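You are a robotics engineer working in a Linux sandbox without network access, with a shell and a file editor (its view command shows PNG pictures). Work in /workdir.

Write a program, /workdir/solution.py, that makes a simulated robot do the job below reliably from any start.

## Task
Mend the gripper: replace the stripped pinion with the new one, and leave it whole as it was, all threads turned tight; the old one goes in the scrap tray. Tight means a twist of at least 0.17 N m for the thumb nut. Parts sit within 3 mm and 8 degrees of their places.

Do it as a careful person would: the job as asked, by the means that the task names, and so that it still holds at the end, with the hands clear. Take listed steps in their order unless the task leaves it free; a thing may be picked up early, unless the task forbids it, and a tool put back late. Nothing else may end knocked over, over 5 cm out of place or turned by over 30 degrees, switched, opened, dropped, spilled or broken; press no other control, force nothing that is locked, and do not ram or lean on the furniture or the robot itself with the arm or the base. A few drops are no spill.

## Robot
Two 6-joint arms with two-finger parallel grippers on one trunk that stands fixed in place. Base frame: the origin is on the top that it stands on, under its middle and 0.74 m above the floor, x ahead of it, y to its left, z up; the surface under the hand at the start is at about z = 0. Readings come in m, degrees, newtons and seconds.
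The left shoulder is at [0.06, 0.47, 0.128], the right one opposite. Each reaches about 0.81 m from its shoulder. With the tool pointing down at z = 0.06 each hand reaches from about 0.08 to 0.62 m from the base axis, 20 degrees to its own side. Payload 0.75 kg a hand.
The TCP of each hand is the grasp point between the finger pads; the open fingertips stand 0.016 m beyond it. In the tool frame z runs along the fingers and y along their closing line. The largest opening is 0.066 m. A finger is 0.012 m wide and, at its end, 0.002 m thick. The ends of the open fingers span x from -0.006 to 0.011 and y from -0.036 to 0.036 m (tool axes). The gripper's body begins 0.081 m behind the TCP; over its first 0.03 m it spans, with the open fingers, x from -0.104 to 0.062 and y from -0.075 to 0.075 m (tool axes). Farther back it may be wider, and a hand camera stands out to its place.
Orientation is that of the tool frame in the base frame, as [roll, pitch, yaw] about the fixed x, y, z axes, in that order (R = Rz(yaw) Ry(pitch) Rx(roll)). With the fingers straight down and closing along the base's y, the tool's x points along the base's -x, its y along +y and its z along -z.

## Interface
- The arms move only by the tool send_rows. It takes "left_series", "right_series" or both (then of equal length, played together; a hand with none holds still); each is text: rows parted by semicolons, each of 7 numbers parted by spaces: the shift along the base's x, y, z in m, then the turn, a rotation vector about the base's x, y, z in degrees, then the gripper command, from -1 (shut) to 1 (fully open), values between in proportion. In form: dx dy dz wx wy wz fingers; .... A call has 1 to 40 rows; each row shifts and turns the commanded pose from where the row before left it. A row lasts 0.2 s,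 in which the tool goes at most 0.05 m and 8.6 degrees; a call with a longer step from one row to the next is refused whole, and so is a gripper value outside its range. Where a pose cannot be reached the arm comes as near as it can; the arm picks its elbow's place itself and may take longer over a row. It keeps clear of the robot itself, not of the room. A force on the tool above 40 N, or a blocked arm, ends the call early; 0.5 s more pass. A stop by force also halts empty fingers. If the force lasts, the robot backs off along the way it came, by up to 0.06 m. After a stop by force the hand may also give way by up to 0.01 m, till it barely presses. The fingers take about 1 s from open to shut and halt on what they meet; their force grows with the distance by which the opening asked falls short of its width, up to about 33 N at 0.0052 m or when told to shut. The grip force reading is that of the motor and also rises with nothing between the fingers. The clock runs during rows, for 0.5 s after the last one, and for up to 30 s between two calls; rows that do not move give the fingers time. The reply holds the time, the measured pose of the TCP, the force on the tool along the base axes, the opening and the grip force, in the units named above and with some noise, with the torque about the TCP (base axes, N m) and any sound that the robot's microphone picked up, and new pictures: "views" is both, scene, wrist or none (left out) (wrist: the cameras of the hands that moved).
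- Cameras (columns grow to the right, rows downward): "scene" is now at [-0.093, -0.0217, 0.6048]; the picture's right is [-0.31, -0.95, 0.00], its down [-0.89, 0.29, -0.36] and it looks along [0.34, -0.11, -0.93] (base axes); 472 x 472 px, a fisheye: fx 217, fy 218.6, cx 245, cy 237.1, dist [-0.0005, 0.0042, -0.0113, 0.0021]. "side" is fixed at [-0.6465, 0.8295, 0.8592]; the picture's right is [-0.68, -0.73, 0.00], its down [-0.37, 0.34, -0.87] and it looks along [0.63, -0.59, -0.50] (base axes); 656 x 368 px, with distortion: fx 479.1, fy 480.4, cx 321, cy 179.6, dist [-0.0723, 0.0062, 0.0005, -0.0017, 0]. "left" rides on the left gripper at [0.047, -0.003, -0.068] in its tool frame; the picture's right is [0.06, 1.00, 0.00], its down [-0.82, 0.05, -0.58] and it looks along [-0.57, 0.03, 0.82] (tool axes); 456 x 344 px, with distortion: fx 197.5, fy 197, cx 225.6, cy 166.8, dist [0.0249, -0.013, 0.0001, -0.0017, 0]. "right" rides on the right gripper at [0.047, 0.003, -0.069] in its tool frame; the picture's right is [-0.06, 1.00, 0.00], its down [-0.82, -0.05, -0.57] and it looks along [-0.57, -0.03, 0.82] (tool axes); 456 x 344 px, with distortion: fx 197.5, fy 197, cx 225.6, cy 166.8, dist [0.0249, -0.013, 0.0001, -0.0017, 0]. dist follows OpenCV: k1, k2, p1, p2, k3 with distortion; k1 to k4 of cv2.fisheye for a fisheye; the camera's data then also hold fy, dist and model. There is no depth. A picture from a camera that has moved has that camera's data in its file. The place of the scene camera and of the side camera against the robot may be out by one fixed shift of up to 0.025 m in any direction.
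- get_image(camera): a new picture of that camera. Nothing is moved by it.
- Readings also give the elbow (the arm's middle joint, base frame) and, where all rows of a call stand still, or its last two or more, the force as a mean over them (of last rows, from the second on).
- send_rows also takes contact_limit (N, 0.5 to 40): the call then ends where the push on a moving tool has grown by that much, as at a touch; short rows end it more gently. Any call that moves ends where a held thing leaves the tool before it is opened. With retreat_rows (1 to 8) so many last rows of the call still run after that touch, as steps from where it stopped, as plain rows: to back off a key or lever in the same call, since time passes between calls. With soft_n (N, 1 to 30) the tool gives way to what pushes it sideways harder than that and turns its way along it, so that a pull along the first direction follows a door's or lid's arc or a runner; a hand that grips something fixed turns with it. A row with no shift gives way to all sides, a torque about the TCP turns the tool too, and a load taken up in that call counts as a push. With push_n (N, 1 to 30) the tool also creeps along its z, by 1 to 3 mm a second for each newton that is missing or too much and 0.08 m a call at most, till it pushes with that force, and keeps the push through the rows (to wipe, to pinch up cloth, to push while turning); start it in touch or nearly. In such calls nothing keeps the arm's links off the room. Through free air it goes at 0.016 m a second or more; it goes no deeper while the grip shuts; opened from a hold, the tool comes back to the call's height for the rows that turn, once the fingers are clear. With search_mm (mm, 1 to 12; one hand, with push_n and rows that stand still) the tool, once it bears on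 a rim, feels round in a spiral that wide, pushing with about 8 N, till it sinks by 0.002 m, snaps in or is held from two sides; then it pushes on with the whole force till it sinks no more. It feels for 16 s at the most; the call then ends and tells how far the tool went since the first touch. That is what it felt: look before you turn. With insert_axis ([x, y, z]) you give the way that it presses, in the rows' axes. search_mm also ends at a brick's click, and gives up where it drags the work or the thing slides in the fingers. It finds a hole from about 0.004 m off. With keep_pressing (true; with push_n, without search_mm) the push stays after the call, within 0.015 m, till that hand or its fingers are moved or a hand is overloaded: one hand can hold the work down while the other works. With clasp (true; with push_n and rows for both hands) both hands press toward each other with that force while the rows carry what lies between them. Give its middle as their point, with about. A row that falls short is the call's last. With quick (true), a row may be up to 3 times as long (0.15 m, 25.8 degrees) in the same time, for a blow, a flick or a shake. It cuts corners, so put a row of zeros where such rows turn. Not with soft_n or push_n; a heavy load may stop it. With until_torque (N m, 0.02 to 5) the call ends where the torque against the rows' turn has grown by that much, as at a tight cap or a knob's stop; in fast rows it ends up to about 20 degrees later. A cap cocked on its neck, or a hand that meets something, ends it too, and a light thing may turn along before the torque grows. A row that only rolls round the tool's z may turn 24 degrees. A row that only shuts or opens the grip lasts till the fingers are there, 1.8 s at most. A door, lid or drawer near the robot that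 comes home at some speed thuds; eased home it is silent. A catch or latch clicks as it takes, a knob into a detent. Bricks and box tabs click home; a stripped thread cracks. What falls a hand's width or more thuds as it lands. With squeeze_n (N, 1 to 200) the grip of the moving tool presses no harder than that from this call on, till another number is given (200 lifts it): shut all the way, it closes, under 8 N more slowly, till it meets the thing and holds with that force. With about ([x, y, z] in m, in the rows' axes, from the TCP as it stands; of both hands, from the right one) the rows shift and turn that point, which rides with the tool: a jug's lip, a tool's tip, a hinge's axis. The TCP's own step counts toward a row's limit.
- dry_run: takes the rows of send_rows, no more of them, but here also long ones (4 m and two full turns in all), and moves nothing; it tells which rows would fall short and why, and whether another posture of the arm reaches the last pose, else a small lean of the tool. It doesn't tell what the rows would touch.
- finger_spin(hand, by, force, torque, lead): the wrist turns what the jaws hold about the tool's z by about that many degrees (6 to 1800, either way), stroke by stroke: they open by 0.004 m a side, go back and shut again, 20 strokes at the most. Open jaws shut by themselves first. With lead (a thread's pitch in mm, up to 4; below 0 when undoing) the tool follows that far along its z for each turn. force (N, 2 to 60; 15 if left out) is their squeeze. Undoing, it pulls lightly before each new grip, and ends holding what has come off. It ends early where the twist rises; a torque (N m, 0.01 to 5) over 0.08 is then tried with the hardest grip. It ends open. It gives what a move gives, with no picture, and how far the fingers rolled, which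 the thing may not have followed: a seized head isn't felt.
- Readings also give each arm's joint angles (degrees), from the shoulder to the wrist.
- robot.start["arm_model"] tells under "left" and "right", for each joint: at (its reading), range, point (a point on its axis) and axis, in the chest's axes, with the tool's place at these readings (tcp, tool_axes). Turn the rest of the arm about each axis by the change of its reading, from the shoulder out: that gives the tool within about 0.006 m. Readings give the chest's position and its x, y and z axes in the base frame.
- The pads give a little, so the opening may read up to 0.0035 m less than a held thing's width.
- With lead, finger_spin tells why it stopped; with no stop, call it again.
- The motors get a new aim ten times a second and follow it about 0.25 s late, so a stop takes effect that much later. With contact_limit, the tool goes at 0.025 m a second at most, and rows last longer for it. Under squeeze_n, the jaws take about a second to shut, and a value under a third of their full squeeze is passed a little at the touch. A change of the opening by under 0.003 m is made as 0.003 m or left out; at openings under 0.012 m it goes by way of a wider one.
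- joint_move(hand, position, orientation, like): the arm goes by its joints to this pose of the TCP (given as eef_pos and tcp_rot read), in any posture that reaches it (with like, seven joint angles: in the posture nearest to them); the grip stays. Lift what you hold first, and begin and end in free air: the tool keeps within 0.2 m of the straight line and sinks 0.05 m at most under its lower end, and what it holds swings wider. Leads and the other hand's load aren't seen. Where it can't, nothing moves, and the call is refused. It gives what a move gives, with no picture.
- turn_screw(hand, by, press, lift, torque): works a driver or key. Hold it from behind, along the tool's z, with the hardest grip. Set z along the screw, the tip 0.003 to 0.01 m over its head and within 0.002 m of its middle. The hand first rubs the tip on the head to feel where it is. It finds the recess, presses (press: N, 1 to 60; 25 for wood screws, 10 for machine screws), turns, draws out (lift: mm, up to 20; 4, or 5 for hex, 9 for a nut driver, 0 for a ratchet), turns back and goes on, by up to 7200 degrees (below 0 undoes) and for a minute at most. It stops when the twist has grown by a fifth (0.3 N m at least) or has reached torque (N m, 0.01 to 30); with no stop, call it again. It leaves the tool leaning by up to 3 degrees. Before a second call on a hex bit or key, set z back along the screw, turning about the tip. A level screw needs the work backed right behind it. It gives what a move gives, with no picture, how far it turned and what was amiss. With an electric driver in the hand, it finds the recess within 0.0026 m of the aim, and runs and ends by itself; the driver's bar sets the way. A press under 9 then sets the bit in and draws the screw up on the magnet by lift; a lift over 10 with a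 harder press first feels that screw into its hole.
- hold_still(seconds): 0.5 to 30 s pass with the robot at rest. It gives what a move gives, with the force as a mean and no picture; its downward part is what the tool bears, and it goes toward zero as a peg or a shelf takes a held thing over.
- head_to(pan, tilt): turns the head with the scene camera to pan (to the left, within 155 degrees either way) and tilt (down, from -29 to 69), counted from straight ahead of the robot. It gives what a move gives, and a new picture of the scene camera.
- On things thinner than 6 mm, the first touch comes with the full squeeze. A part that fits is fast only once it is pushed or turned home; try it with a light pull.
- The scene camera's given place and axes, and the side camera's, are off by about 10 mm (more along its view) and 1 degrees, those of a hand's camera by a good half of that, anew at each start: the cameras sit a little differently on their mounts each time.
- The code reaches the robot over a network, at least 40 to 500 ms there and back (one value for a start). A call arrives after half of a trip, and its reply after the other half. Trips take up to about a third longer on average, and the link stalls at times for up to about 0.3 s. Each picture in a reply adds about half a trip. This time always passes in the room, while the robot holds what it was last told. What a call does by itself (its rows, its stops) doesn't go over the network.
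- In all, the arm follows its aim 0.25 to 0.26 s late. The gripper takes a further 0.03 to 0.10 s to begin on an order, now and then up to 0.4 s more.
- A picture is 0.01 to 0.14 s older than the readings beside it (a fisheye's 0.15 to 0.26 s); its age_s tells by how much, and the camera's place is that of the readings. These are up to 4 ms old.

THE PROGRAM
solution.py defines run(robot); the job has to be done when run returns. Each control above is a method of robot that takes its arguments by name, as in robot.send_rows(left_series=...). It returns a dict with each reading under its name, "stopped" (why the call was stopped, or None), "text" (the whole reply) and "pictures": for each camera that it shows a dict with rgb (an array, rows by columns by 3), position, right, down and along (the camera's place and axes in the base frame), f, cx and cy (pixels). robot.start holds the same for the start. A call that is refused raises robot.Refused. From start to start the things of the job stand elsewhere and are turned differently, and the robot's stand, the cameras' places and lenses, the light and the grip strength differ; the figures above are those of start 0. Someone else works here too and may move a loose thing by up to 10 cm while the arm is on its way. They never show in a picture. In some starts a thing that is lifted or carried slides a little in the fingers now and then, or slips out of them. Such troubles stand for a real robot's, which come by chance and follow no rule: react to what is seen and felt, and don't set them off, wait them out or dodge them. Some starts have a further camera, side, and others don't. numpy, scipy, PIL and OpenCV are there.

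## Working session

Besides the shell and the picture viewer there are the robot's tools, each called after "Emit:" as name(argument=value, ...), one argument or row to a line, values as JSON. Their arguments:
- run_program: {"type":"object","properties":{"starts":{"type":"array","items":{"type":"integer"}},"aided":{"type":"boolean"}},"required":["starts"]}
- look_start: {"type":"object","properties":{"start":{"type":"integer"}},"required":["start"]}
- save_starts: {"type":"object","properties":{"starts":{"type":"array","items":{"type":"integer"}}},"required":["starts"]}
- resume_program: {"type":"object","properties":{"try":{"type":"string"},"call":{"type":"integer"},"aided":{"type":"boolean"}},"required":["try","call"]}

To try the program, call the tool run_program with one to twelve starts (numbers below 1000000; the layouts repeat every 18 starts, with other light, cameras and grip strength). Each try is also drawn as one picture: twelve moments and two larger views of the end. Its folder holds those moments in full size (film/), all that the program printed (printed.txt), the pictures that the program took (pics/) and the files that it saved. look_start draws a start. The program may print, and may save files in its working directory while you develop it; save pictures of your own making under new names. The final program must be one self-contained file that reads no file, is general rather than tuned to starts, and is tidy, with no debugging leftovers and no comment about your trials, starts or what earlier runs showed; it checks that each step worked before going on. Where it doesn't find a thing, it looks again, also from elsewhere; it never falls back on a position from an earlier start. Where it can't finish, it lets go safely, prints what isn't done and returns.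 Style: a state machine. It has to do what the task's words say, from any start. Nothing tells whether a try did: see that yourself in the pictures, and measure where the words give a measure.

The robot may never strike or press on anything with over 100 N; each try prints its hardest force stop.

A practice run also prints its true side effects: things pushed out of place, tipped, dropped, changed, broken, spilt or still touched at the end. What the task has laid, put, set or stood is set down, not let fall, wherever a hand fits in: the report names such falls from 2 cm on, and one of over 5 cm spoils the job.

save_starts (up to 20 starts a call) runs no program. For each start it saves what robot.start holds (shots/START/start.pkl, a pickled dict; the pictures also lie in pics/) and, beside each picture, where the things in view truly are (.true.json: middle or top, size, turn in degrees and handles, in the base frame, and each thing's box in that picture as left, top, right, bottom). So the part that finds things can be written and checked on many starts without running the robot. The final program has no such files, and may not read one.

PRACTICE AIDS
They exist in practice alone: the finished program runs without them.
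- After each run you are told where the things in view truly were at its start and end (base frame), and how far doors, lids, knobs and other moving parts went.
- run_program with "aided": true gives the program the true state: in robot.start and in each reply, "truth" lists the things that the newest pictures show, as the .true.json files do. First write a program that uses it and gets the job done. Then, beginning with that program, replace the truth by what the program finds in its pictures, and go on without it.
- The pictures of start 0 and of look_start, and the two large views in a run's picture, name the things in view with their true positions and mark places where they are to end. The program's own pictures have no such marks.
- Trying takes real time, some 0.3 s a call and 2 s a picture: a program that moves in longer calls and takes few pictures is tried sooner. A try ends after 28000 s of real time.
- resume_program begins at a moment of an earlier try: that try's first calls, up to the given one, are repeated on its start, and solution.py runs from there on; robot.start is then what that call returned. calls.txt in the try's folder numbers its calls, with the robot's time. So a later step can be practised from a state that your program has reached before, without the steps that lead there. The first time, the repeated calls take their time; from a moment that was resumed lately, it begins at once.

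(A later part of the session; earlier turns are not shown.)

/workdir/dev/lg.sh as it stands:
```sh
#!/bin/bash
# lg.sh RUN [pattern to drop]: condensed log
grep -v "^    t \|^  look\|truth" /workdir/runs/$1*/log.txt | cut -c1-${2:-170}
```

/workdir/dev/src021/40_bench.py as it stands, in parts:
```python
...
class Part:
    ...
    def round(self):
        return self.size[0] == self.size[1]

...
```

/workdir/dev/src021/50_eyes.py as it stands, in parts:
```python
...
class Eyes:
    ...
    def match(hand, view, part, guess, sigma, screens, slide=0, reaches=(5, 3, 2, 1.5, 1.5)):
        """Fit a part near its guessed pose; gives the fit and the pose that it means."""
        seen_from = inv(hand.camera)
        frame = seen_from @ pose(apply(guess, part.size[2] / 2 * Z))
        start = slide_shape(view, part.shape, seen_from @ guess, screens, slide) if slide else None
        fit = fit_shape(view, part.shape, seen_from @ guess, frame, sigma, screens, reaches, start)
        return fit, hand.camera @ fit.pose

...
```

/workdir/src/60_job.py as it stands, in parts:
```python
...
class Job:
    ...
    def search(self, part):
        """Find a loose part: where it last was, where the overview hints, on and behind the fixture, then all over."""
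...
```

```bash
cd /workdir && for f in runs/0{0,1}*/log.txt runs/020*/log.txt runs/021*/log.txt; do grep -H -B3 "left the tool" $f | grep -v TROUBLE | grep " t \|STATE" | sed 's/ gf [0-9.]*//; s/ q5 [-0-9.]*//; s/ F \[.*tw [-0-9.]*//; s/runs.//; s/.log.txt//' | cut -c1-130; done | tail -40; grep -H "TROUBLE" runs/021*/log.txt | cut -c1-150; grep -H "see_hold" runs/021*/log.txt runs/020*/log.txt | python3 -c "
import sys,re
prev=None
for l in sys.stdin:
    m=re.search(r'(\d+_start\d+).*see_hold (.*?) (True|False).*hold \[\s*(\S+)\s+(\S+)\s+(\S+)\s*\] \[\s*(\S+)\s+(\S+)\s+(\S+)\s*\]',l)
    g=m.groups(); v=list(map(float,g[3:]))
    if g[2]=='False': print('FALSE',g)
    if prev and prev[0]==g[:2] and (abs(v[0]-prev[1][0])>1.5 or abs(v[2]-prev[1][2])>1.5): print(g[:2],prev[1],v)
    prev=(g[:2],v)
"
```

```text
008_start13-    t 177.2 r p [226.5 -20.  147.4] r [  -0.1   -0.3 -113.8] gap 22.7 F [-5.7, -17.2, -31.8] T [0.48, -0.21, 0.0] 
008_start13-  look 7 right t 177.2
008_start13:    t 180.2 r p [225.2 -19.5 159. ] r [   0.    -0.4 -113.8] gap 0.0 F [-2.6, -9.6, -4.3] T [0.33, -0.14, -0.01] stopp
016_start7-    t 1486.9 r p [179.4  16.9 143.5] r [-3.2  2.4 96.7] gap 17.5 
016_start7-    t 1489.3 r p [170.7  19.5 143.1] r [-2.8  1.6 53.4] gap 17.6 
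016_start7-    t 1491.6 r p [166.2  27.5 143. ] r [-1.2  0.5  9.2] gap 17.6 
016_start7:    t 1493.8 r p [161.5  36.7 143. ] r [  0.7   0.8 -34.8] gap 0.0 stopped in row 6 (right hand): the held thing left t
017_start100-STATE 40 fit bridge plate seat t 1192.1 calls 622
017_start100-    t 1194.9 r p [  30.1 -232.6  127.7] r [ 0.9 -0.5  0.3] gap 39.1 
017_start100:    t 1197.3 r p [  29.7 -231.5  204.9] r [ 1.1 -0.7  0.4] gap 0.0 stopped in row 8 (right hand): the held thing left
020_start205-    t 688.4 r p [144.4  28.1 122.4] r [-0.2  0.1  0.5] gap 39.2 
020_start205-STATE 13 lift bridge plate loose t 688.4 calls 341
020_start205-    t 690.1 r p [144.7  28.5 128.7] r [-0.1  0.1  0.6] gap 39.2 
020_start205:    t 692.0 r p [144.2  28.8 135.4] r [-0.2  0.2  0.6] gap 0.0 stopped in row 5 (right hand): the held thing left the
runs/021_start203/log.txt:TROUBLE pick_up Trouble("the new pinion isn't where it was")
runs/021_start212/log.txt:TROUBLE pick_up Trouble("the near thumb nut isn't where it was")
('021_start203', 'new pinion') [1.43, -0.08, 27.25, -0.53, -1.16, 52.33] [1.49, -0.16, 28.88, 1.16, 2.21, 51.96]
FALSE ('021_start203', 'new pinion', 'False', '2.1', '-0.1', '27.77', '2.11', '1.44', '51.81')
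('021_start204', 'new pinion') [-5.56, -0.02, 25.15, 23.59, -23.08, -90.24] [1.68, -0.06, 26.7, 0.08, -0.0, -176.61]
FALSE ('021_start204', 'new pinion', 'False', '2.24', '-0.31', '26.76', '-5.85', '-0.26', '-176.09')
('021_start210', 'far thumb nut') [0.66, -0.04, 23.58, 0.59, -0.78, -82.06] [1.28, -0.01, 25.42, -1.07, 1.22, -82.15]
('021_start210', 'bridge plate') [3.32, -0.06, 18.34, -0.34, 0.05, 0.15] [3.31, 0.01, 20.79, -0.1, 0.64, 0.21]
('021_start211', 'far thumb nut') [0.42, -0.05, 22.35, -0.43, 0.54, -88.21] [2.23, -0.03, 21.44, -4.02, 4.45, -88.83]
('021_start212', 'bridge plate') [3.98, -0.04, 16.95, -0.17, -0.32, -0.02] [3.94, 0.01, 22.08, -0.05, -0.07, 0.18]
FALSE ('021_start215', 'stripped pinion', 'False', '1.42', '-0.', '25.68', '-0.07', '0.19', '-39.98')
FALSE ('021_start215', 'new pinion', 'False', '1.5', '-0.08', '26.12', '-1.71', '0.15', '172.49')
FALSE ('021_start215', 'new pinion', 'False', '1.5', '-0.08', '26.12', '-1.71', '0.15', '172.49')
('021_start215', 'bridge plate') [3.77, -0.1, 17.37, -0.44, 0.01, -0.06] [3.7, -0.14, 22.33, -0.34, 0.03, 0.1]
('021_start215', 'near thumb nut') [-1.08, -0.17, 23.3, -2.95, -0.39, 167.54] [2.47, -0.24, 21.36, 11.0, 1.16, 167.12]
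FALSE ('021_start218', 'stripped pinion', 'False', '1.73', '0.', '24.66', '-0.01', '0.02', '-39.82')
('021_start218', 'stripped pinion') [1.73, 0.0, 24.66, -0.01, 0.02, -39.82] [0.11, -0.38, 26.39, 1.26, -1.84, -38.98]
('021_start218', 'new pinion') [-7.83, 0.26, 27.04, -4.8, -30.02, 15.65] [0.71, 0.05, 25.65, 0.31, -0.69, -48.83]
('020_start198', 'far thumb nut') [0.8, -0.01, 23.11, 0.34, -0.35, -84.79] [2.34, -0.03, 25.79, -3.61, 4.16, -85.36]
('020_start199', 'bridge plate') [2.93, -0.04, 16.08, -0.29, 0.03, 0.05] [2.88, -0.04, 20.85, -0.06, 0.61, 0.16]
('020_start200', 'new pinion') [-5.99, 0.14, 25.2, 4.82, -32.11, -16.8] [-7.06, -0.06, 27.02, 5.01, -31.64, -15.97]
('020_start200', 'new pinion') [-7.06, -0.06, 27.02, 5.01, -31.64, -15.97] [1.2, 0.16, 27.57, 1.59, 1.73, 88.93]
('020_start200', 'new pinion') [1.2, 0.16, 27.57, 1.59, 1.73, 88.93] [1.64, 0.42, 25.7, -1.03, -0.61, 91.5]
('020_start200', 'bridge plate') [3.32, -0.21, 16.87, -0.14, 0.08, 0.11] [4.61, -0.42, 19.24, 0.14, 2.91, -0.09]
('020_start200', 'bridge plate') [4.61, -0.42, 19.24, 0.14, 2.91, -0.09] [3.4, -0.08, 22.02, 0.12, 0.85, 0.16]
('020_start200', 'far thumb nut') [0.35, -0.1, 21.52, 0.78, -0.82, -99.14] [0.11, -0.12, 24.13, -1.5, 1.06, -99.0]
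FALSE ('020_start204', 'stripped pinion', 'False', '1.95', '0.', '25.53', '-0.02', '0.06', '-39.82')
('020_start204', 'stripped pinion') [1.95, 0.0, 25.53, -0.02, 0.06, -39.82] [0.25, -0.17, 26.78, 0.97, -2.22, -38.64]
('020_start205', 'bush') [2.12, -0.23, 18.78, -3.95, 0.6, -166.51] [0.52, -0.12, 18.29, -0.83, -2.52, 40.74]
('020_start207', 'new pinion') [-2.61, -0.02, 26.09, 9.26, -19.0, -50.91] [-3.56, 0.2, 27.65, 9.38, -20.15, -50.66]
('020_start207', 'new pinion') [-3.56, 0.2, 27.65, 9.38, -20.15, -50.66] [1.72, 0.32, 26.8, -1.21, 0.56, -130.43]
FALSE ('020_start209', 'stripped pinion', 'False', '0.53', '-0.19', '28.71', '-0.83', '1.95', '-39.74')
```

```bash
cd /workdir && cat > dev/sup.py <<'EOF'
import re,glob,sys,numpy as np
from collections import defaultdict
D=defaultdict(list)
for pat in sys.argv[1:]:
  for run in sorted(glob.glob('/workdir/runs/%s_*'%pat)):
    for l in open(run+'/log.txt'):
        m=re.match(r'\s+(track|see_again|see_on_pin|see_hold) (.*?) ?(True|False) \[\(\(([\d.]+)\)',l)
        if m: D[m.group(1),m.group(2).replace('far ','').replace('near ','')].append((float(m.group(4)),m.group(3),run[-3:]))
for k,v in sorted(D.items()):
    s=np.array([x[0] for x in v]); print(k,len(v),'fail',sum(x[1]=='False' for x in v),np.percentile(s,[0,1,5,25,50]).round(2),[ (x[0],x[2]) for x in sorted(v)[:6]])
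EOF
python3 dev/sup.py 020 021; bash dev/lg.sh 021_start215 | grep -A28 "fit new pinion" | sed 's/np.int64//g' | grep -v track | cut -c1-150 | head -30
```

```text
('see_again', 'bridge plate') 134 fail 0 [0.81 0.84 0.88 0.91 0.94] [(0.81, '211'), (0.83, '204'), (0.85, '204'), (0.86, '211'), (0.87, '205'), (0.87, '211')]
('see_again', 'bush') 138 fail 4 [0.57 0.6  0.62 0.72 0.78] [(0.57, '214'), (0.59, '205'), (0.61, '202'), (0.61, '218'), (0.62, '198'), (0.62, '199')]
('see_again', 'new pinion') 250 fail 38 [0.02 0.12 0.19 0.59 0.64] [(0.02, '203'), (0.09, '203'), (0.12, '204'), (0.12, '206'), (0.13, '204'), (0.13, '208')]
('see_again', 'stripped pinion') 24 fail 0 [0.32 0.33 0.37 0.41 0.46] [(0.32, '209'), (0.37, '218'), (0.38, '215'), (0.39, '204'), (0.4, '204'), (0.41, '203')]
('see_again', 'thumb nut') 280 fail 5 [0.   0.55 0.67 0.78 0.85] [(0.0, '212'), (0.0, '212'), (0.52, '215'), (0.56, '215'), (0.57, '200'), (0.59, '218')]
('see_hold', 'bridge plate') 164 fail 0 [0.49 0.73 0.78 0.83 0.86] [(0.49, '200'), (0.71, '212'), (0.74, '218'), (0.75, '211'), (0.76, '211'), (0.76, '211')]
('see_hold', 'bush') 163 fail 0 [0.45 0.49 0.55 0.63 0.68] [(0.45, '204'), (0.48, '218'), (0.49, '200'), (0.5, '202'), (0.51, '205'), (0.51, '207')]
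('see_hold', 'new pinion') 127 fail 4 [0.34 0.38 0.44 0.52 0.61] [(0.34, '215'), (0.37, '215'), (0.39, '203'), (0.39, '204'), (0.43, '199'), (0.43, '205')]
('see_hold', 'stripped pinion') 48 fail 4 [0.29 0.32 0.37 0.45 0.49] [(0.29, '209'), (0.35, '215'), (0.35, '218'), (0.4, '204'), (0.4, '203'), (0.41, '200')]
('see_hold', 'thumb nut') 328 fail 0 [0.46 0.5  0.6  0.67 0.71] [(0.46, '215'), (0.47, '215'), (0.48, '215'), (0.5, '203'), (0.5, '215'), (0.53, '218')]
('see_on_pin', 'bridge plate') 23 fail 0 [0.76 0.76 0.78 0.83 0.86] [(0.76, '212'), (0.78, '211'), (0.8, '208'), (0.82, '202'), (0.82, '205'), (0.83, '201')]
('see_on_pin', 'bush') 24 fail 0 [0.43 0.44 0.46 0.51 0.65] [(0.43, '218'), (0.46, '203'), (0.46, '205'), (0.48, '199'), (0.5, '215'), (0.51, '204')]
('see_on_pin', 'new pinion') 22 fail 0 [0.46 0.47 0.5  0.55 0.6 ] [(0.46, '204'), (0.5, '205'), (0.51, '202'), (0.51, '203'), (0.52, '199'), (0.54, '209')]
('see_on_pin', 'thumb nut') 1259 fail 0 [0.52 0.58 0.63 0.71 0.76] [(0.52, '208'), (0.55, '203'), (0.55, '203'), (0.55, '203'), (0.55, '215'), (0.55, '215')]
('track', '') 2686 fail 240 [0.36 0.49 0.53 0.59 0.65] [(0.36, '206'), (0.41, '205'), (0.41, '209'), (0.42, '211'), (0.43, '203'), (0.44, '203')]
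STATE 27 fit new pinion seat t 1063.5 calls 525
    see_hold new pinion False [((0.37), (102)), ((0.35), (96))] 2 hold [ 1.5  -0.08 26.12] [ -1.71   0.15 172.49] 0.0s
STATE 28 park new pinion seat t 1078.6 calls 533
    see_hold new pinion False [((0.34), (96)), ((0.34), (93))] 2 hold [ 1.5  -0.08 26.12] [ -1.71   0.15 172.49] 0.0s
    see_again new pinion True [((0.68), (343))] 1 at [125.35 184.05  -0.07] tilt 1.6 yaw 170.6 0.1s
STATE 29 pick_up new pinion seat t 1117.3 calls 555
    see_again new pinion True [((0.79), (328))] 1 at [127.25 185.96  -1.06] tilt 0.2 yaw 170.9 0.1s
    see_again new pinion True [((0.65), (317))] 1 at [127.54 185.18  -0.  ] tilt 0.1 yaw 171.0 0.1s
    see_again new pinion True [((0.7), (360))] 1 at [127.16 185.1    1.25] tilt 0.9 yaw 170.9 0.1s
    see_again new pinion True [((0.69), (333))] 1 at [127.17 184.69   2.32] tilt 1.4 yaw 170.9 0.1s
    see_again new pinion True [((0.68), (300))] 1 at [127.06 184.59   2.85] tilt 1.8 yaw 171.1 0.1s
STATE 30 lift new pinion seat t 1150.1 calls 575
STATE 31 carry new pinion seat t 1155.9 calls 578
    see_hold new pinion True [((0.65), (183))] 1 hold [ 1.68  0.03 26.83] [  0.21   0.4  169.56] 0.0s
STATE 32 fit new pinion seat t 1155.9 calls 579
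    see_hold new pinion True [((0.66), (186))] 1 hold [ 1.9   0.2  26.57] [  1.81   0.96 169.29] 0.0s
    see_hold new pinion True [((0.65), (186))] 1 hold [ 2.01  0.21 26.17] [  0.31   0.92 169.2 ] 0.0s
    see_hold new pinion True [((0.69), (195))] 1 hold [ 2.06  0.2  26.12] [  0.6    1.04 169.38] 0.0s
    see_hold new pinion True [((0.51), (145)), ((0.51), (145))] 2 hold [ 1.6   0.17 26.4 ] [  0.66   0.98 170.75] 0.0s
STATE 33 release new pinion seat t 1214.2 calls 612
    see_on_pin new pinion True [((0.58), (226)), ((0.57), (222)), ((0.56), (224))] 3 rise -0.82 0.1s
STATE 34 pick_up bush seat t 1224.6 calls 617
    see_again bush True [((1.0), (128))] 1 at [ 318.68 -111.3    -9.04] tilt 7.6 yaw 88.7 0.1s
    see_again bush True [((0.81), (127))] 1 at [ 317.21 -113.76   -6.52] tilt 6.0 yaw 89.8 0.1s
    see_again bush True [((0.63), (100))] 1 at [ 317.41 -115.02   -5.78] tilt 3.1 yaw 89.9 0.1s
    see_again bush True [((0.73), (115))] 1 at [ 316.3  -114.58   -1.49] tilt 3.6 yaw 89.7 0.1s
    see_again bush True [((0.71), (111))] 1 at [ 316.17 -115.11   -1.54] tilt 3.5 yaw 89.6 0.1s
STATE 35 lift bush seat t 1265.5 calls 642
STATE 36 carry bush seat t 1271.3 calls 645
    see_hold bush True [((0.72), (73)), ((0.39), (41))] 2 hold [ 2.78 -0.15 23.29] [ -0.41   0.5  -96.42] 0.0s
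```

```bash
cd /workdir; wc -l src/*; cat dev/build.sh; cat dev/sub.py; cat src/10_vision.py
```

```text
  291 src/10_vision.py
  146 src/20_models.py
   76 src/25_map.py
  282 src/30_hand.py
  183 src/40_bench.py
  251 src/50_eyes.py
  539 src/60_job.py
 1768 total
#!/bin/bash
# build.sh [extra files]: concatenates src and the extra files into solution.py
cd /workdir; cat src/*.py "$@" > solution.py; python3 -m py_compile solution.py
def sub(path, old, new, n=1):
    s=open(path).read(); assert s.count(old)>=1, (path, old); assert n!=1 or s.count(old)==1, (path, old, s.count(old)); open(path,'w').write(s.replace(old,new))
V,M,C,H,B,E,J=['/workdir/src/'+x for x in ('10_vision.py','20_models.py','25_map.py','30_hand.py','40_bench.py','50_eyes.py','60_job.py')]
import contextlib
import itertools
from dataclasses import dataclass

import cv2
import numpy as np
from scipy.spatial import ConvexHull
from scipy.spatial.transform import Rotation

X, Y, Z = np.eye(3)


# ---------------------------------------------------------------- geometry

def rot(vector):
    return Rotation.from_rotvec(vector, degrees=True).as_matrix()


def turn_of(matrix):
    return Rotation.from_matrix(matrix[:3, :3]).as_rotvec(degrees=True)


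def pose(place=(0, 0, 0), axes=None):
    matrix = np.eye(4)
    matrix[:3, 3] = place
    if axes is not None:
        matrix[:3, :3] = axes
    return matrix


def inv(matrix):
    return pose(-matrix[:3, :3].T @ matrix[:3, 3], matrix[:3, :3].T)


def apply(matrix, points):
    return np.asarray(points, float) @ matrix[:3, :3].T + matrix[:3, 3]


def unit(vectors):
    return vectors / np.maximum(np.linalg.norm(vectors, axis=-1, keepdims=True), 1e-9)


def circle(x, y, z, radius, count, phase=0.0):
    angles = np.radians(phase) + np.arange(count) * 2 * np.pi / count
    return np.c_[x + radius * np.cos(angles), y + radius * np.sin(angles), np.full(count, z)]


def rectangle(x0, x1, y0, y1, z):
    return np.array([(x0, y0, z), (x1, y0, z), (x1, y1, z), (x0, y1, z)], float)


class Shape:
    """Edge samples, to be matched in pictures, and convex solids, which hide things."""

    def __init__(self, step=1.3):
        self.step = step
        self.rows = np.zeros((0, 8))      # point, tangent, radius of a round flank, weight
        self.solids = []

    def line(self, a, b, radius=0.0, weight=1.0):
        a, b = np.array(a, float), np.array(b, float)
        count = max(1, int(np.linalg.norm(b - a) / self.step))
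        points = a + np.outer((np.arange(count) + 0.5) / count, b - a)
        rest = np.tile([*unit(b - a), radius, weight], (count, 1))
        self.rows = np.vstack([self.rows, np.c_[points, rest]])

    def loop(self, corners, weight=1.0):
        for a, b in zip(corners, np.roll(corners, -1, axis=0)):
            self.line(a, b, weight=weight)

    def ring(self, x, y, z, radius, weight=1.0):
        points = circle(x, y, z, radius, max(12, int(2 * np.pi * radius / self.step)))
        tangents = unit(np.cross(Z, points - (x, y, z)))
        self.rows = np.vstack([self.rows, np.c_[points, tangents, np.tile([0, weight], (len(points), 1))]])

    def rod(self, a, b, radius, weight=1.0):
        self.line(a, b, radius, weight)
        self.line(a, b, -radius, weight)

    def solid(self, *point_sets):
        planes = ConvexHull(np.vstack(point_sets)).equations
        self.solids.append(planes[np.unique(planes.round(4), axis=0, return_index=True)[1]])

    def prism(self, lower, upper, weight=1.0):
        self.solid(lower, upper)
        self.loop(lower, weight)
        self.loop(upper, weight)
        for a, b in zip(lower, upper):
            self.line(a, b, weight=weight)

    def box(self, x0, x1, y0, y1, z0, z1, weight=1.0):
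        self.prism(rectangle(x0, x1, y0, y1, z0), rectangle(x0, x1, y0, y1, z1), weight)

    def cylinder(self, x, y, z0, z1, radius, weight=1.0):
        self.solid(circle(x, y, z0, radius, 18), circle(x, y, z1, radius, 18))
        self.ring(x, y, z0, radius, weight)
        self.ring(x, y, z1, radius, weight)
        self.rod((x, y, z0), (x, y, z1), radius, weight)

    def add(self, other, where=np.eye(4)):
        rows = other.rows.copy()
        rows[:, :3] = apply(where, rows[:, :3])
        rows[:, 3:6] = rows[:, 3:6] @ where[:3, :3].T
        self.rows = np.vstack([self.rows, rows])
        self.solids += [planes @ inv(where) for planes in other.solids]
        return self

    def contour(self, in_camera):
        """The edge samples and their tangents in the camera's frame."""
        points = apply(in_camera, self.rows[:, :3])
        tangents = self.rows[:, 3:6] @ in_camera[:3, :3].T
        radius = self.rows[:, 6:7]
        across = points - tangents * np.sum(points * tangents, axis=1, keepdims=True)
        sine = np.minimum(abs(radius) / np.maximum(np.linalg.norm(across, axis=1, keepdims=True), 1e-6), 1)
        side = unit(np.cross(tangents, points))
        return points + radius * np.sqrt(1 - sine ** 2) * side - abs(radius) * sine * unit(across), tangents

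    def hides(self, in_camera, points, margin):
        """Which points of the camera's frame lie behind the solids, grown by margin."""
        if not self.solids or not len(points):
            return np.zeros(len(points), bool)
        planes = np.vstack(self.solids) @ inv(in_camera)
        starts = np.cumsum([0] + [len(s) for s in self.solids[:-1]])
        slope = (points @ planes[:, :3].T).astype(np.float32)
        slope[slope == 0] = 1e-9
        cut = (margin - planes[:, 3]).astype(np.float32) / slope
        enter = np.maximum.reduceat(np.where(slope < 0, cut, 0), starts, axis=1)
        leave = np.minimum.reduceat(np.where(slope > 0, cut, 1), starts, axis=1)
        return (enter < leave).any(axis=1)


# ---------------------------------------------------------------- pictures

class View:
    """One picture with its lens."""

    def __init__(self, picture):
        self.rgb = np.ascontiguousarray(picture["rgb"])
        self.size = np.array(self.rgb.shape[1::-1])
        self.focal = np.array([picture["f"], picture.get("fy", picture["f"])])
        self.centre = np.array([picture["cx"], picture["cy"]])
        self.dist = np.array(picture.get("dist", np.zeros(5)), float)
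        self.fisheye = picture.get("model") == "fisheye"
        self.given = pose(1000 * np.array(picture["position"]), Rotation.from_matrix(
            np.array([picture["right"], picture["down"], picture["along"]]).T).as_matrix())
        self.smooth = cv2.GaussianBlur(self.rgb.astype(np.float32), (0, 0), 0.7)

    def project(self, points):
        points = np.atleast_2d(points)
        flat = points[:, :2] / np.maximum(points[:, 2:], 1e-3)
        square = np.sum(flat ** 2, axis=1, keepdims=True)
        if self.fisheye:
            angle = np.arctan(np.sqrt(square))
            bent = angle * (1 + sum(k * angle ** (2 * i + 2) for i, k in enumerate(self.dist)))
            return self.centre + self.focal * unit(flat) * bent
        k1, k2, p1, p2, k3 = self.dist
        square = np.minimum(square, 3.0)
        x, y = flat[:, :1], flat[:, 1:]
        skew = np.c_[2 * p1 * x * y + p2 * (square + 2 * x * x), p1 * (square + 2 * y * y) + 2 * p2 * x * y]
        return self.centre + self.focal * (flat * (1 + square * (k1 + square * (k2 + square * k3))) + skew)

    def rays(self, pixels):
        pixels = np.array(pixels, float).reshape(-1, 1, 2)
        lens = np.array([[self.focal[0], 0, self.centre[0]], [0, self.focal[1], self.centre[1]], [0, 0, 1]])
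        undistort = cv2.fisheye.undistortPoints if self.fisheye else cv2.undistortPoints
        flat = undistort(pixels, lens, self.dist).reshape(-1, 2)
        return unit(np.c_[flat, np.ones(len(flat))])

    def inside(self, pixels, border=3):
        return np.all((pixels >= border) & (pixels < self.size - border), axis=-1)

    def colours(self, pixels):
        pixels = np.atleast_2d(pixels).astype(np.float32)
        grid = pixels if pixels.ndim == 3 else pixels[:, None]
        found = cv2.remap(self.smooth, grid, None, cv2.INTER_LINEAR, borderMode=cv2.BORDER_REPLICATE)
        return found.reshape(*pixels.shape[:-1], 3)

    def edges(self, pixels, normals, reach):
        """Along each normal: the offset and the clarity (0 to 1) of every edge within reach."""
        offsets = np.arange(-reach - 1.5, reach + 1.6, 0.5)
        line = pixels[:, None] + offsets[None, :, None] * normals[:, None]
        along = (normals[:, ::-1] * (1, -1))[:, None]
        profile = sum(self.colours(line + k * along) for k in (-1, 0, 1)) / 3
        slope = np.linalg.norm(profile[:, 2:] - profile[:, :-2], axis=2)
        twist = np.linalg.norm(self.colours(line + along) - self.colours(line - along), axis=2)[:, 2:-2] / 2
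        left, middle, right = slope[:, :-2], slope[:, 1:-1], slope[:, 2:]
        peak = (middle > left) & (middle >= right)
        shift = 0.25 * (left - right) / np.minimum(left - 2 * middle + right, -1e-6)
        floor = 4.0 + 0.05 * profile[:, 2:-2].mean(axis=2)
        clarity = middle ** 2 / (middle ** 2 + floor ** 2 + 4 * twist ** 2)
        return offsets[2:-2] + np.clip(shift, -0.5, 0.5), np.where(peak, clarity, 0) ** 2


def outline(view, shape, in_camera, keep=slice(None)):
    """The shape's edge samples: in the camera's frame, as pixels, and their normals in the picture."""
    points, tangents = (part[keep] for part in shape.contour(in_camera))
    pixels = view.project(points)
    along = unit(view.project(points + 0.05 * tangents) - pixels)
    return points, pixels, along[:, ::-1] * (1, -1)


def visible(view, shape, in_camera, screens):
    points, tangents = shape.contour(in_camera)
    keep = np.flatnonzero((points[:, 2] > 15) & view.inside(view.project(points)) & (shape.rows[:, 7] > 0)
                          & (abs(np.sum(unit(points) * tangents, axis=1)) < 0.985))
    for screen, where, margin in [*screens, (shape, in_camera, -0.15)]:
        keep = keep[~screen.hides(where, points[keep], margin)]
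    return keep


@dataclass
class Fit:
    pose: np.ndarray = None     # the shape in the camera's frame
    count: int = 0              # how many of its visible edge samples the picture confirms
    missed: int = 0             # and how many it doesn't
    distinct: int = 0           # the confirmed ones, with those that coincide in the picture counted once

    @property
    def support(self):
        return self.count / max(self.count + self.missed, 1)

    @property
    def score(self):
        return 1.3 * self.distinct - 0.3 * self.missed


def fit_shape(view, shape, guess, frame, sigma, screens=(), reaches=(5, 3, 2, 1.5, 1.5), start=None):
    """Move the shape from its guess till its edges lie on those of the picture.

    sigma says how far the guess may be out: three turns about, and three shifts along, the axes of frame.
    """
    weights = 1 / np.array(sigma, float) ** 2
    now = guess if start is None else start
    result = Fit(now)
    for reach in reaches:
        keep = visible(view, shape, now, screens)
        if len(keep) < 8:
            return Fit(now)
        points, pixels, normals = outline(view, shape, now, keep)
        offsets, clarity = view.edges(pixels, normals, reach)
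        local = apply(inv(frame), points)
        moves = [np.radians(np.cross(axis, local)) for axis in (X, Y, Z)] + [X, Y, Z]
        jacobian = np.stack([np.sum((view.project(points + 0.01 * move @ frame[:3, :3].T) - pixels) * normals, axis=1)
                             for move in moves], axis=1) / 0.01
        gone = inv(frame) @ now @ inv(guess) @ frame
        gone = np.r_[turn_of(gone), gone[:3, 3]]
        step = np.zeros(6)
        rows = np.arange(len(keep))
        for width in reach * np.array([0.6, 0.45, 0.35, 0.3]):
            misses = offsets - (jacobian @ step)[:, None]
            scores = clarity / (1 + (misses / width) ** 2) ** 2
            best = scores.argmax(axis=1)
            trust = scores[rows, best] * shape.rows[keep, 7] / max(width, 0.6) ** 2
            normal = jacobian.T @ (jacobian * trust[:, None]) + np.diag(weights)
            step = step + np.linalg.solve(normal, jacobian.T @ (trust * misses[rows, best]) - weights * (gone + step))
        now = frame @ pose(step[3:], rot(step[:3])) @ inv(frame) @ now
        good = (abs(misses[rows, best]) < 0.8) & (clarity[rows, best] > 0.15)
        cells = np.round(pixels[good] * points[:, 2].mean() / view.focal / shape.step) @ (1, 10000)
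        result = Fit(now, good.sum(), (~good).sum(), len(np.unique(cells)))
    return result


def slide_shape(view, shape, guess, screens, reach):
    """The guess, shifted across the picture by up to reach pixels to where most of its edges are found."""
    keep = visible(view, shape, guess, screens)
    if len(keep) < 8:
        return guess
    keep = keep[::1 + len(keep) // 500]
    points, pixels, normals = outline(view, shape, guess, keep)
    offsets, clarity = view.edges(pixels, normals, round(reach * 1.45))
    clarity = cv2.GaussianBlur(clarity.astype(np.float32), (0, 0), 2.5, sigmaY=0.01)
    steps = np.arange(-reach, reach + 1.0)
    shifts = np.stack(np.meshgrid(steps, steps), axis=-1).reshape(-1, 2)
    columns = np.round(2 * (shifts @ normals.T) + (clarity.shape[1] - 1) / 2).astype(int)
    best = shifts[clarity[np.arange(len(keep)), np.clip(columns, 0, clarity.shape[1] - 1)].sum(axis=1).argmax()]
    return pose((*(best * np.median(points[:, 2]) / view.focal), 0)) @ guess


def silhouette(view, shape, in_camera, screens):
    """The picture's tones inside the shape's outline and in a band round it; none if it is mostly hidden."""
    points = apply(in_camera, shape.rows[:, :3])
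    spots = view.project(points)
    pixels = np.stack(np.meshgrid(*np.linspace(spots.min(axis=0) - 8, spots.max(axis=0) + 8, 40).T), axis=-1)
    pixels = pixels.reshape(-1, 2)
    rays, free = view.rays(pixels) * np.linalg.norm(points.mean(axis=0)), view.inside(pixels)
    for screen, where, margin in screens:
        free &= ~screen.hides(where, rays, margin)
    inner, rim, outer = (shape.hides(in_camera, 2 * rays, margin) for margin in (-0.6, 1.5, 5))
    free &= (free & inner).sum() > 0.45 * inner.sum()
    tones = np.log(view.colours(pixels) + 8)
    return tones[inner & free], tones[outer & ~rim & free]
```

```bash
cd /workdir; cat src/20_models.py src/25_map.py
```

```text
# ---------------------------------------------------------------- the things (mm; origin under the middle, z up)

STUD_X = 36.0           # the studs stand on either side of the shaft
DECK = 74.0             # top of the housing
PLATE_TOP, SHAFT_TOP, STUD_TOP, JAW_TOP = 114.0, 117.0, 126.0, 151.5
TEETH = 14
RACK_PITCH = 2 * np.pi
LEAFLET_WIDTH, LEAFLET_HEIGHT, LEAFLET_LEAN = 420.0, 302.0, 28.5
TIP = 16.0              # fingertips beyond the TCP
PAD_X = 2.5             # middle of the finger pads, along the tool's x


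def pin_shape(radius, tip_radius, bottom, top):
    shape = Shape()
    shape.solid(circle(0, 0, bottom, radius, 12), circle(0, 0, top - 2, radius, 12), circle(0, 0, top, tip_radius, 12))
    shape.rod(bottom * Z, (top - 2) * Z, radius)
    shape.ring(0, 0, top, tip_radius)
    return shape


def fixture_shape():
    half = Shape()
    half.box(-15.7, 15.7, 54.4, 81.0, DECK, 89.6)
    jaw = [(60.3, 89.6), (80.9, 89.6), (80.9, 102.1), (67.1, JAW_TOP), (60.3, JAW_TOP)]
    half.prism(*[np.array([(x, y, z) for y, z in jaw]) for x in (-9.7, 9.7)])
    half.box(-8.9, 8.9, 57.4, 60.3, 120.2, JAW_TOP)
    half.solid(*[rectangle(-23.8, -16.5, -27.8, 79.8, z) for z in (DECK, 81.9)])
    for z in (DECK, 81.9):
        half.line((-23.8, -27.8, z), (-23.8, 79.8, z))
    for y in (-27.8, 79.8):
        half.line((-23.8, y, 81.9), (-16.5, y, 81.9))
    for y in RACK_PITCH * np.arange(-3.5, 8):
        for side in (-1, 1):
            half.line((-12.0, y + side * 0.7, 81.9), (-16.5, y + side * 2.4, 81.9))
    half.prism(circle(STUD_X, 0, DECK, 6.95, 6), circle(STUD_X, 0, 106, 6.95, 6))
    half.add(pin_shape(3.0, 2.0, 106, STUD_TOP), pose(STUD_X * X))
    shape = Shape(1.9)
    core = [rectangle(-42.6, 42.6, -81.5, 81.5, z) for z in (41, DECK - 3)]
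    bulge = unit(np.array([way for way in np.ndindex(3, 3, 3) if way != (1, 1, 1)]) - 1.0)
    shape.solid(*[corner + 3 * bulge for corner in np.vstack(core)])
    for lower, upper in zip(*core):
        shape.rod(lower, upper, 3)
    for corners in core:
        for a, b in zip(corners, np.roll(corners, 1, axis=0)):
            shape.rod(a, b, 3)
    shape.box(-63.5, 63.5, -73.6, 73.6, 0, 7.7)
    return shape.add(half).add(half, pose(axes=rot(180 * Z))).add(pin_shape(4.0, 2.6, DECK, SHAFT_TOP))


def plate_shape():
    shape = Shape()
    shape.box(-49, 49, -19.9, 19.9, 0, 8)
    for x, radius in ((-STUD_X, 3.8), (0, 4.9), (STUD_X, 3.8)):
        shape.ring(x, 0, 8, radius)
    return shape


def nut_shape():
    shape = Shape(0.9)
    shape.cylinder(0, 0, 0, 9.4, 6.55)
    shape.cylinder(0, 0, 9.4, 20, 12.5)
    for z in (0, 20):
        shape.ring(0, 0, z, 3.35)
    return shape


def bush_shape():
    shape = Shape(0.9)
    shape.cylinder(0, 0, 0, 11.4, 10.0)
    for z in (0, 11.4):
        shape.ring(0, 0, z, 4.4)
    return shape


def pinion_shape():
    """A tooth points along x."""
    tooth, lower = Shape(0.9), np.array([(11.5, -1.85, 0), (16, -0.8, 0), (16, 0.8, 0), (11.5, 1.85, 0)])
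    upper = lower + 8 * Z
    tooth.solid(lower, upper)
    for k in range(3):
        tooth.line(upper[k], upper[k + 1])
        tooth.line(lower[k], lower[k + 1], weight=0.4)
    for k in (1, 2):
        tooth.line(lower[k], upper[k], weight=0.6)
    shape = Shape(0.9)
    shape.solid(circle(0, 0, 0, 11.5, TEETH), circle(0, 0, 8, 11.5, TEETH))
    shape.cylinder(0, 0, 8, 20, 8.95)
    for z in (0, 20):
        shape.ring(0, 0, z, 4.25)
    for k in range(TEETH):
        shape.add(tooth, pose(axes=rot(k * 360 / TEETH * Z)))
    return shape


def leaflet_shape(step=6.0):
    """The leaflet's edge and the room behind it; the origin is the middle of its foot."""
    shape, side = Shape(step), LEAFLET_WIDTH / 2
    corners = rectangle(0, LEAFLET_HEIGHT, -side, side, 0) @ rot((90 - LEAFLET_LEAN) * Y)
    shape.loop(corners)
    shape.solid(corners + 2 * X, corners * (1, 1, 0) + 2 * X)
    return shape


def fingers_shape(gap):
    """The robot's own fingers in the tool's frame."""
    shape = Shape(0.9)
    for side in (1, -1):
        finger = Shape(0.9)
        finger.line((-1.4, 0.2, TIP), (-22.5, 5.85, -45))
        finger.line((-1.4, 0.2, TIP), (8.6, 0.2, TIP), weight=3)
        finger.line((8.6, 1.75, TIP), (16.0, 17, -20))
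        shape.add(finger, pose((0, side * gap / 2, 0), np.diag([1.0, side, 1.0])))
    return shape


def finger_corners(gap):
    blade = [(-1.3, 0, TIP), (8.7, 0, TIP), (-1.3, 2, TIP), (8.7, 2, TIP),
             (-26, 6, -55), (23, 6, -45), (23, 28, -45), (-26, 28, -55)]
    root = [(x, y, z) for x, z in ((-19, -40), (18, -30), (28, -45), (28, -80), (-19, -80)) for y in (4, 40)]
    return [(np.array(points) + (0, gap / 2, 0)) * (1, side, 1) for side in (1, -1) for points in (blade, root)]


def fingers_bulk(gap):
    shape = Shape()
    for corners in finger_corners(gap):
        shape.solid(corners)
    return shape


def skin(solids, spacing):
    """Points all over the faces of convex solids, given by their corners."""
    points = [np.vstack(solids)]
    for corners in solids:
        for a, b, c in corners[ConvexHull(corners).simplices]:
            count = 1 + int(np.linalg.norm([b - a, c - a, c - b], axis=1).max() / spacing)
            u, v = np.nonzero(np.add.outer(range(count + 1), range(count + 1)) <= count)
            points.append(a + (np.outer(u, b - a) + np.outer(v, c - a)) / count)
    points = np.vstack(points)
    return points[np.unique(np.round(points / spacing), axis=0, return_index=True)[1]]


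BODY = skin([np.vstack([rectangle(*box[:4], z) for z in box[4:]]) for box in (
    (-40, 35, -76, 76, -115, -80), (-40, 40, -40, 40, -240, -115),
    (-105, -40, -26, 26, -140, -88), (34, 63, -16, 16, -92, -60))], 10.0)


# ---------------------------------------------------------------- the table from above

CELL = 2.5
CELLS = np.stack(np.meshgrid(np.arange(-100, 650, CELL), np.arange(-560, 560, CELL), indexing="ij"), axis=-1)


def blur(image, millimetres):
    return cv2.GaussianBlur(image.astype(np.float32), (0, 0), millimetres / CELL)


def disc(millimetres):
    return cv2.getStructuringElement(cv2.MORPH_ELLIPSE, (int(millimetres / CELL) | 1,) * 2)


class Chart:
    """A picture, laid flat on a level plane; screens (shape, pose in the camera's frame, margin) are left out."""

    def __init__(self, view, camera, height=0.0, screens=()):
        points = apply(inv(camera), np.c_[CELLS.reshape(-1, 2), np.full(CELLS.size // 2, height)])
        pixels = view.project(points).reshape(CELLS.shape)
        self.tone = np.log(view.colours(pixels) + 8)
        ahead = points[:, 2] > (0.2 if view.fisheye else 0.55) * np.linalg.norm(points, axis=1)
        self.seen = view.inside(pixels) & ahead.reshape(CELLS.shape[:2])
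        coarse = self.seen[::3, ::3].copy()
        points = points.reshape(*CELLS.shape[:2], 3)[::3, ::3]
        for screen, where, margin in screens:
            coarse[coarse] = ~screen.hides(where, points[coarse], margin)
        self.seen &= np.kron(coarse, np.ones((3, 3), bool))[:self.seen.shape[0], :self.seen.shape[1]]
        table = self.seen & (abs(CELLS - (200, 0)) < (260, 420)).all(axis=2) & (np.ptp(self.tone, axis=2) < 0.4)
        self.grey = np.median(self.tone[table], axis=0) if table.any() else np.full(3, 5.0)
        self.tone -= self.grey

    def blobs(self, tint, width, count=6):
        """Patches of a tint, narrower than width, the clearest first: (strength, middle, direction, tone)."""
        level = blur(np.maximum(self.tone @ np.array(tint, float), -0.3), 2.0)
        ground = cv2.erode(np.where(self.seen, level, np.float32(9)), disc(width))
        ground = cv2.dilate(np.where(self.seen, ground, np.float32(-9)), disc(width))
        excess = np.where(self.seen, level - ground, 0)
        strength, found = blur(excess, width / 6), []
        for _ in range(count):
            peak = np.unravel_index(strength.argmax(), strength.shape)
            if strength[peak] < 0.04:
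                break
            labels = cv2.connectedComponents((blur(excess, width / 12) > 0.55 * strength[peak]).astype(np.uint8))[1]
            distance = np.linalg.norm(CELLS - CELLS[peak], axis=2)
            patch = (labels == labels[peak]) & (distance < 1.5 * width)
            if labels[peak] and patch.sum() > 3:
                length = np.linalg.eigh(np.cov(CELLS[patch].T))[1][:, 1]
                found.append((strength[peak], CELLS[patch].mean(axis=0), np.degrees(np.arctan2(*length[::-1])),
                              np.median(self.tone[patch], axis=0)))
                strength[patch] = 0
            strength[distance < 0.55 * width] = 0
        return found

    def rectangle(self, tint, size):
        """Where a rectangle of that size covers most of the tint: the share of it that has the tint, and its pose."""
        dark = self.tone.mean(axis=2) < -0.7
        votes = self.seen * np.where(self.tone @ np.array(tint, float) > 0.4, 1, np.where(dark, 0, -1))
        offsets = np.stack(np.meshgrid(*[CELL * np.arange(-38, 39)] * 2, indexing="ij"), axis=-1)
        best = 0.0, None
        for yaw in range(0, 180, 5):
            cover = blur((abs(offsets @ rot(yaw * Z)[:2, :2]) < np.array(size) / 2).all(axis=2), 4.0)
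            shares = cv2.filter2D(votes.astype(np.float32), -1, cover / cover.sum())
            if shares.max() > best[0]:
                best = shares.max(), pose((*CELLS[np.unravel_index(shares.argmax(), shares.shape)], 0), rot(yaw * Z))
        return best

    def free_room(self):
        """For each cell, how far the bare table extends round it."""
        tone = blur(self.tone, 3.0)
        slope = np.sqrt(sum(np.sum(part ** 2, axis=2) for part in np.gradient(tone, axis=(0, 1))))
        bare = self.seen & (slope < 0.045) & (np.ptp(tone, axis=2) < 0.2) & (tone.mean(axis=2) > -0.75)
        specks = cv2.morphologyEx((~bare).astype(np.uint8), cv2.MORPH_OPEN, np.ones((2, 2), np.uint8))
        return CELL * cv2.distanceTransform(np.pad(1 - specks, 1), cv2.DIST_L2, 5)[1:-1, 1:-1]
```

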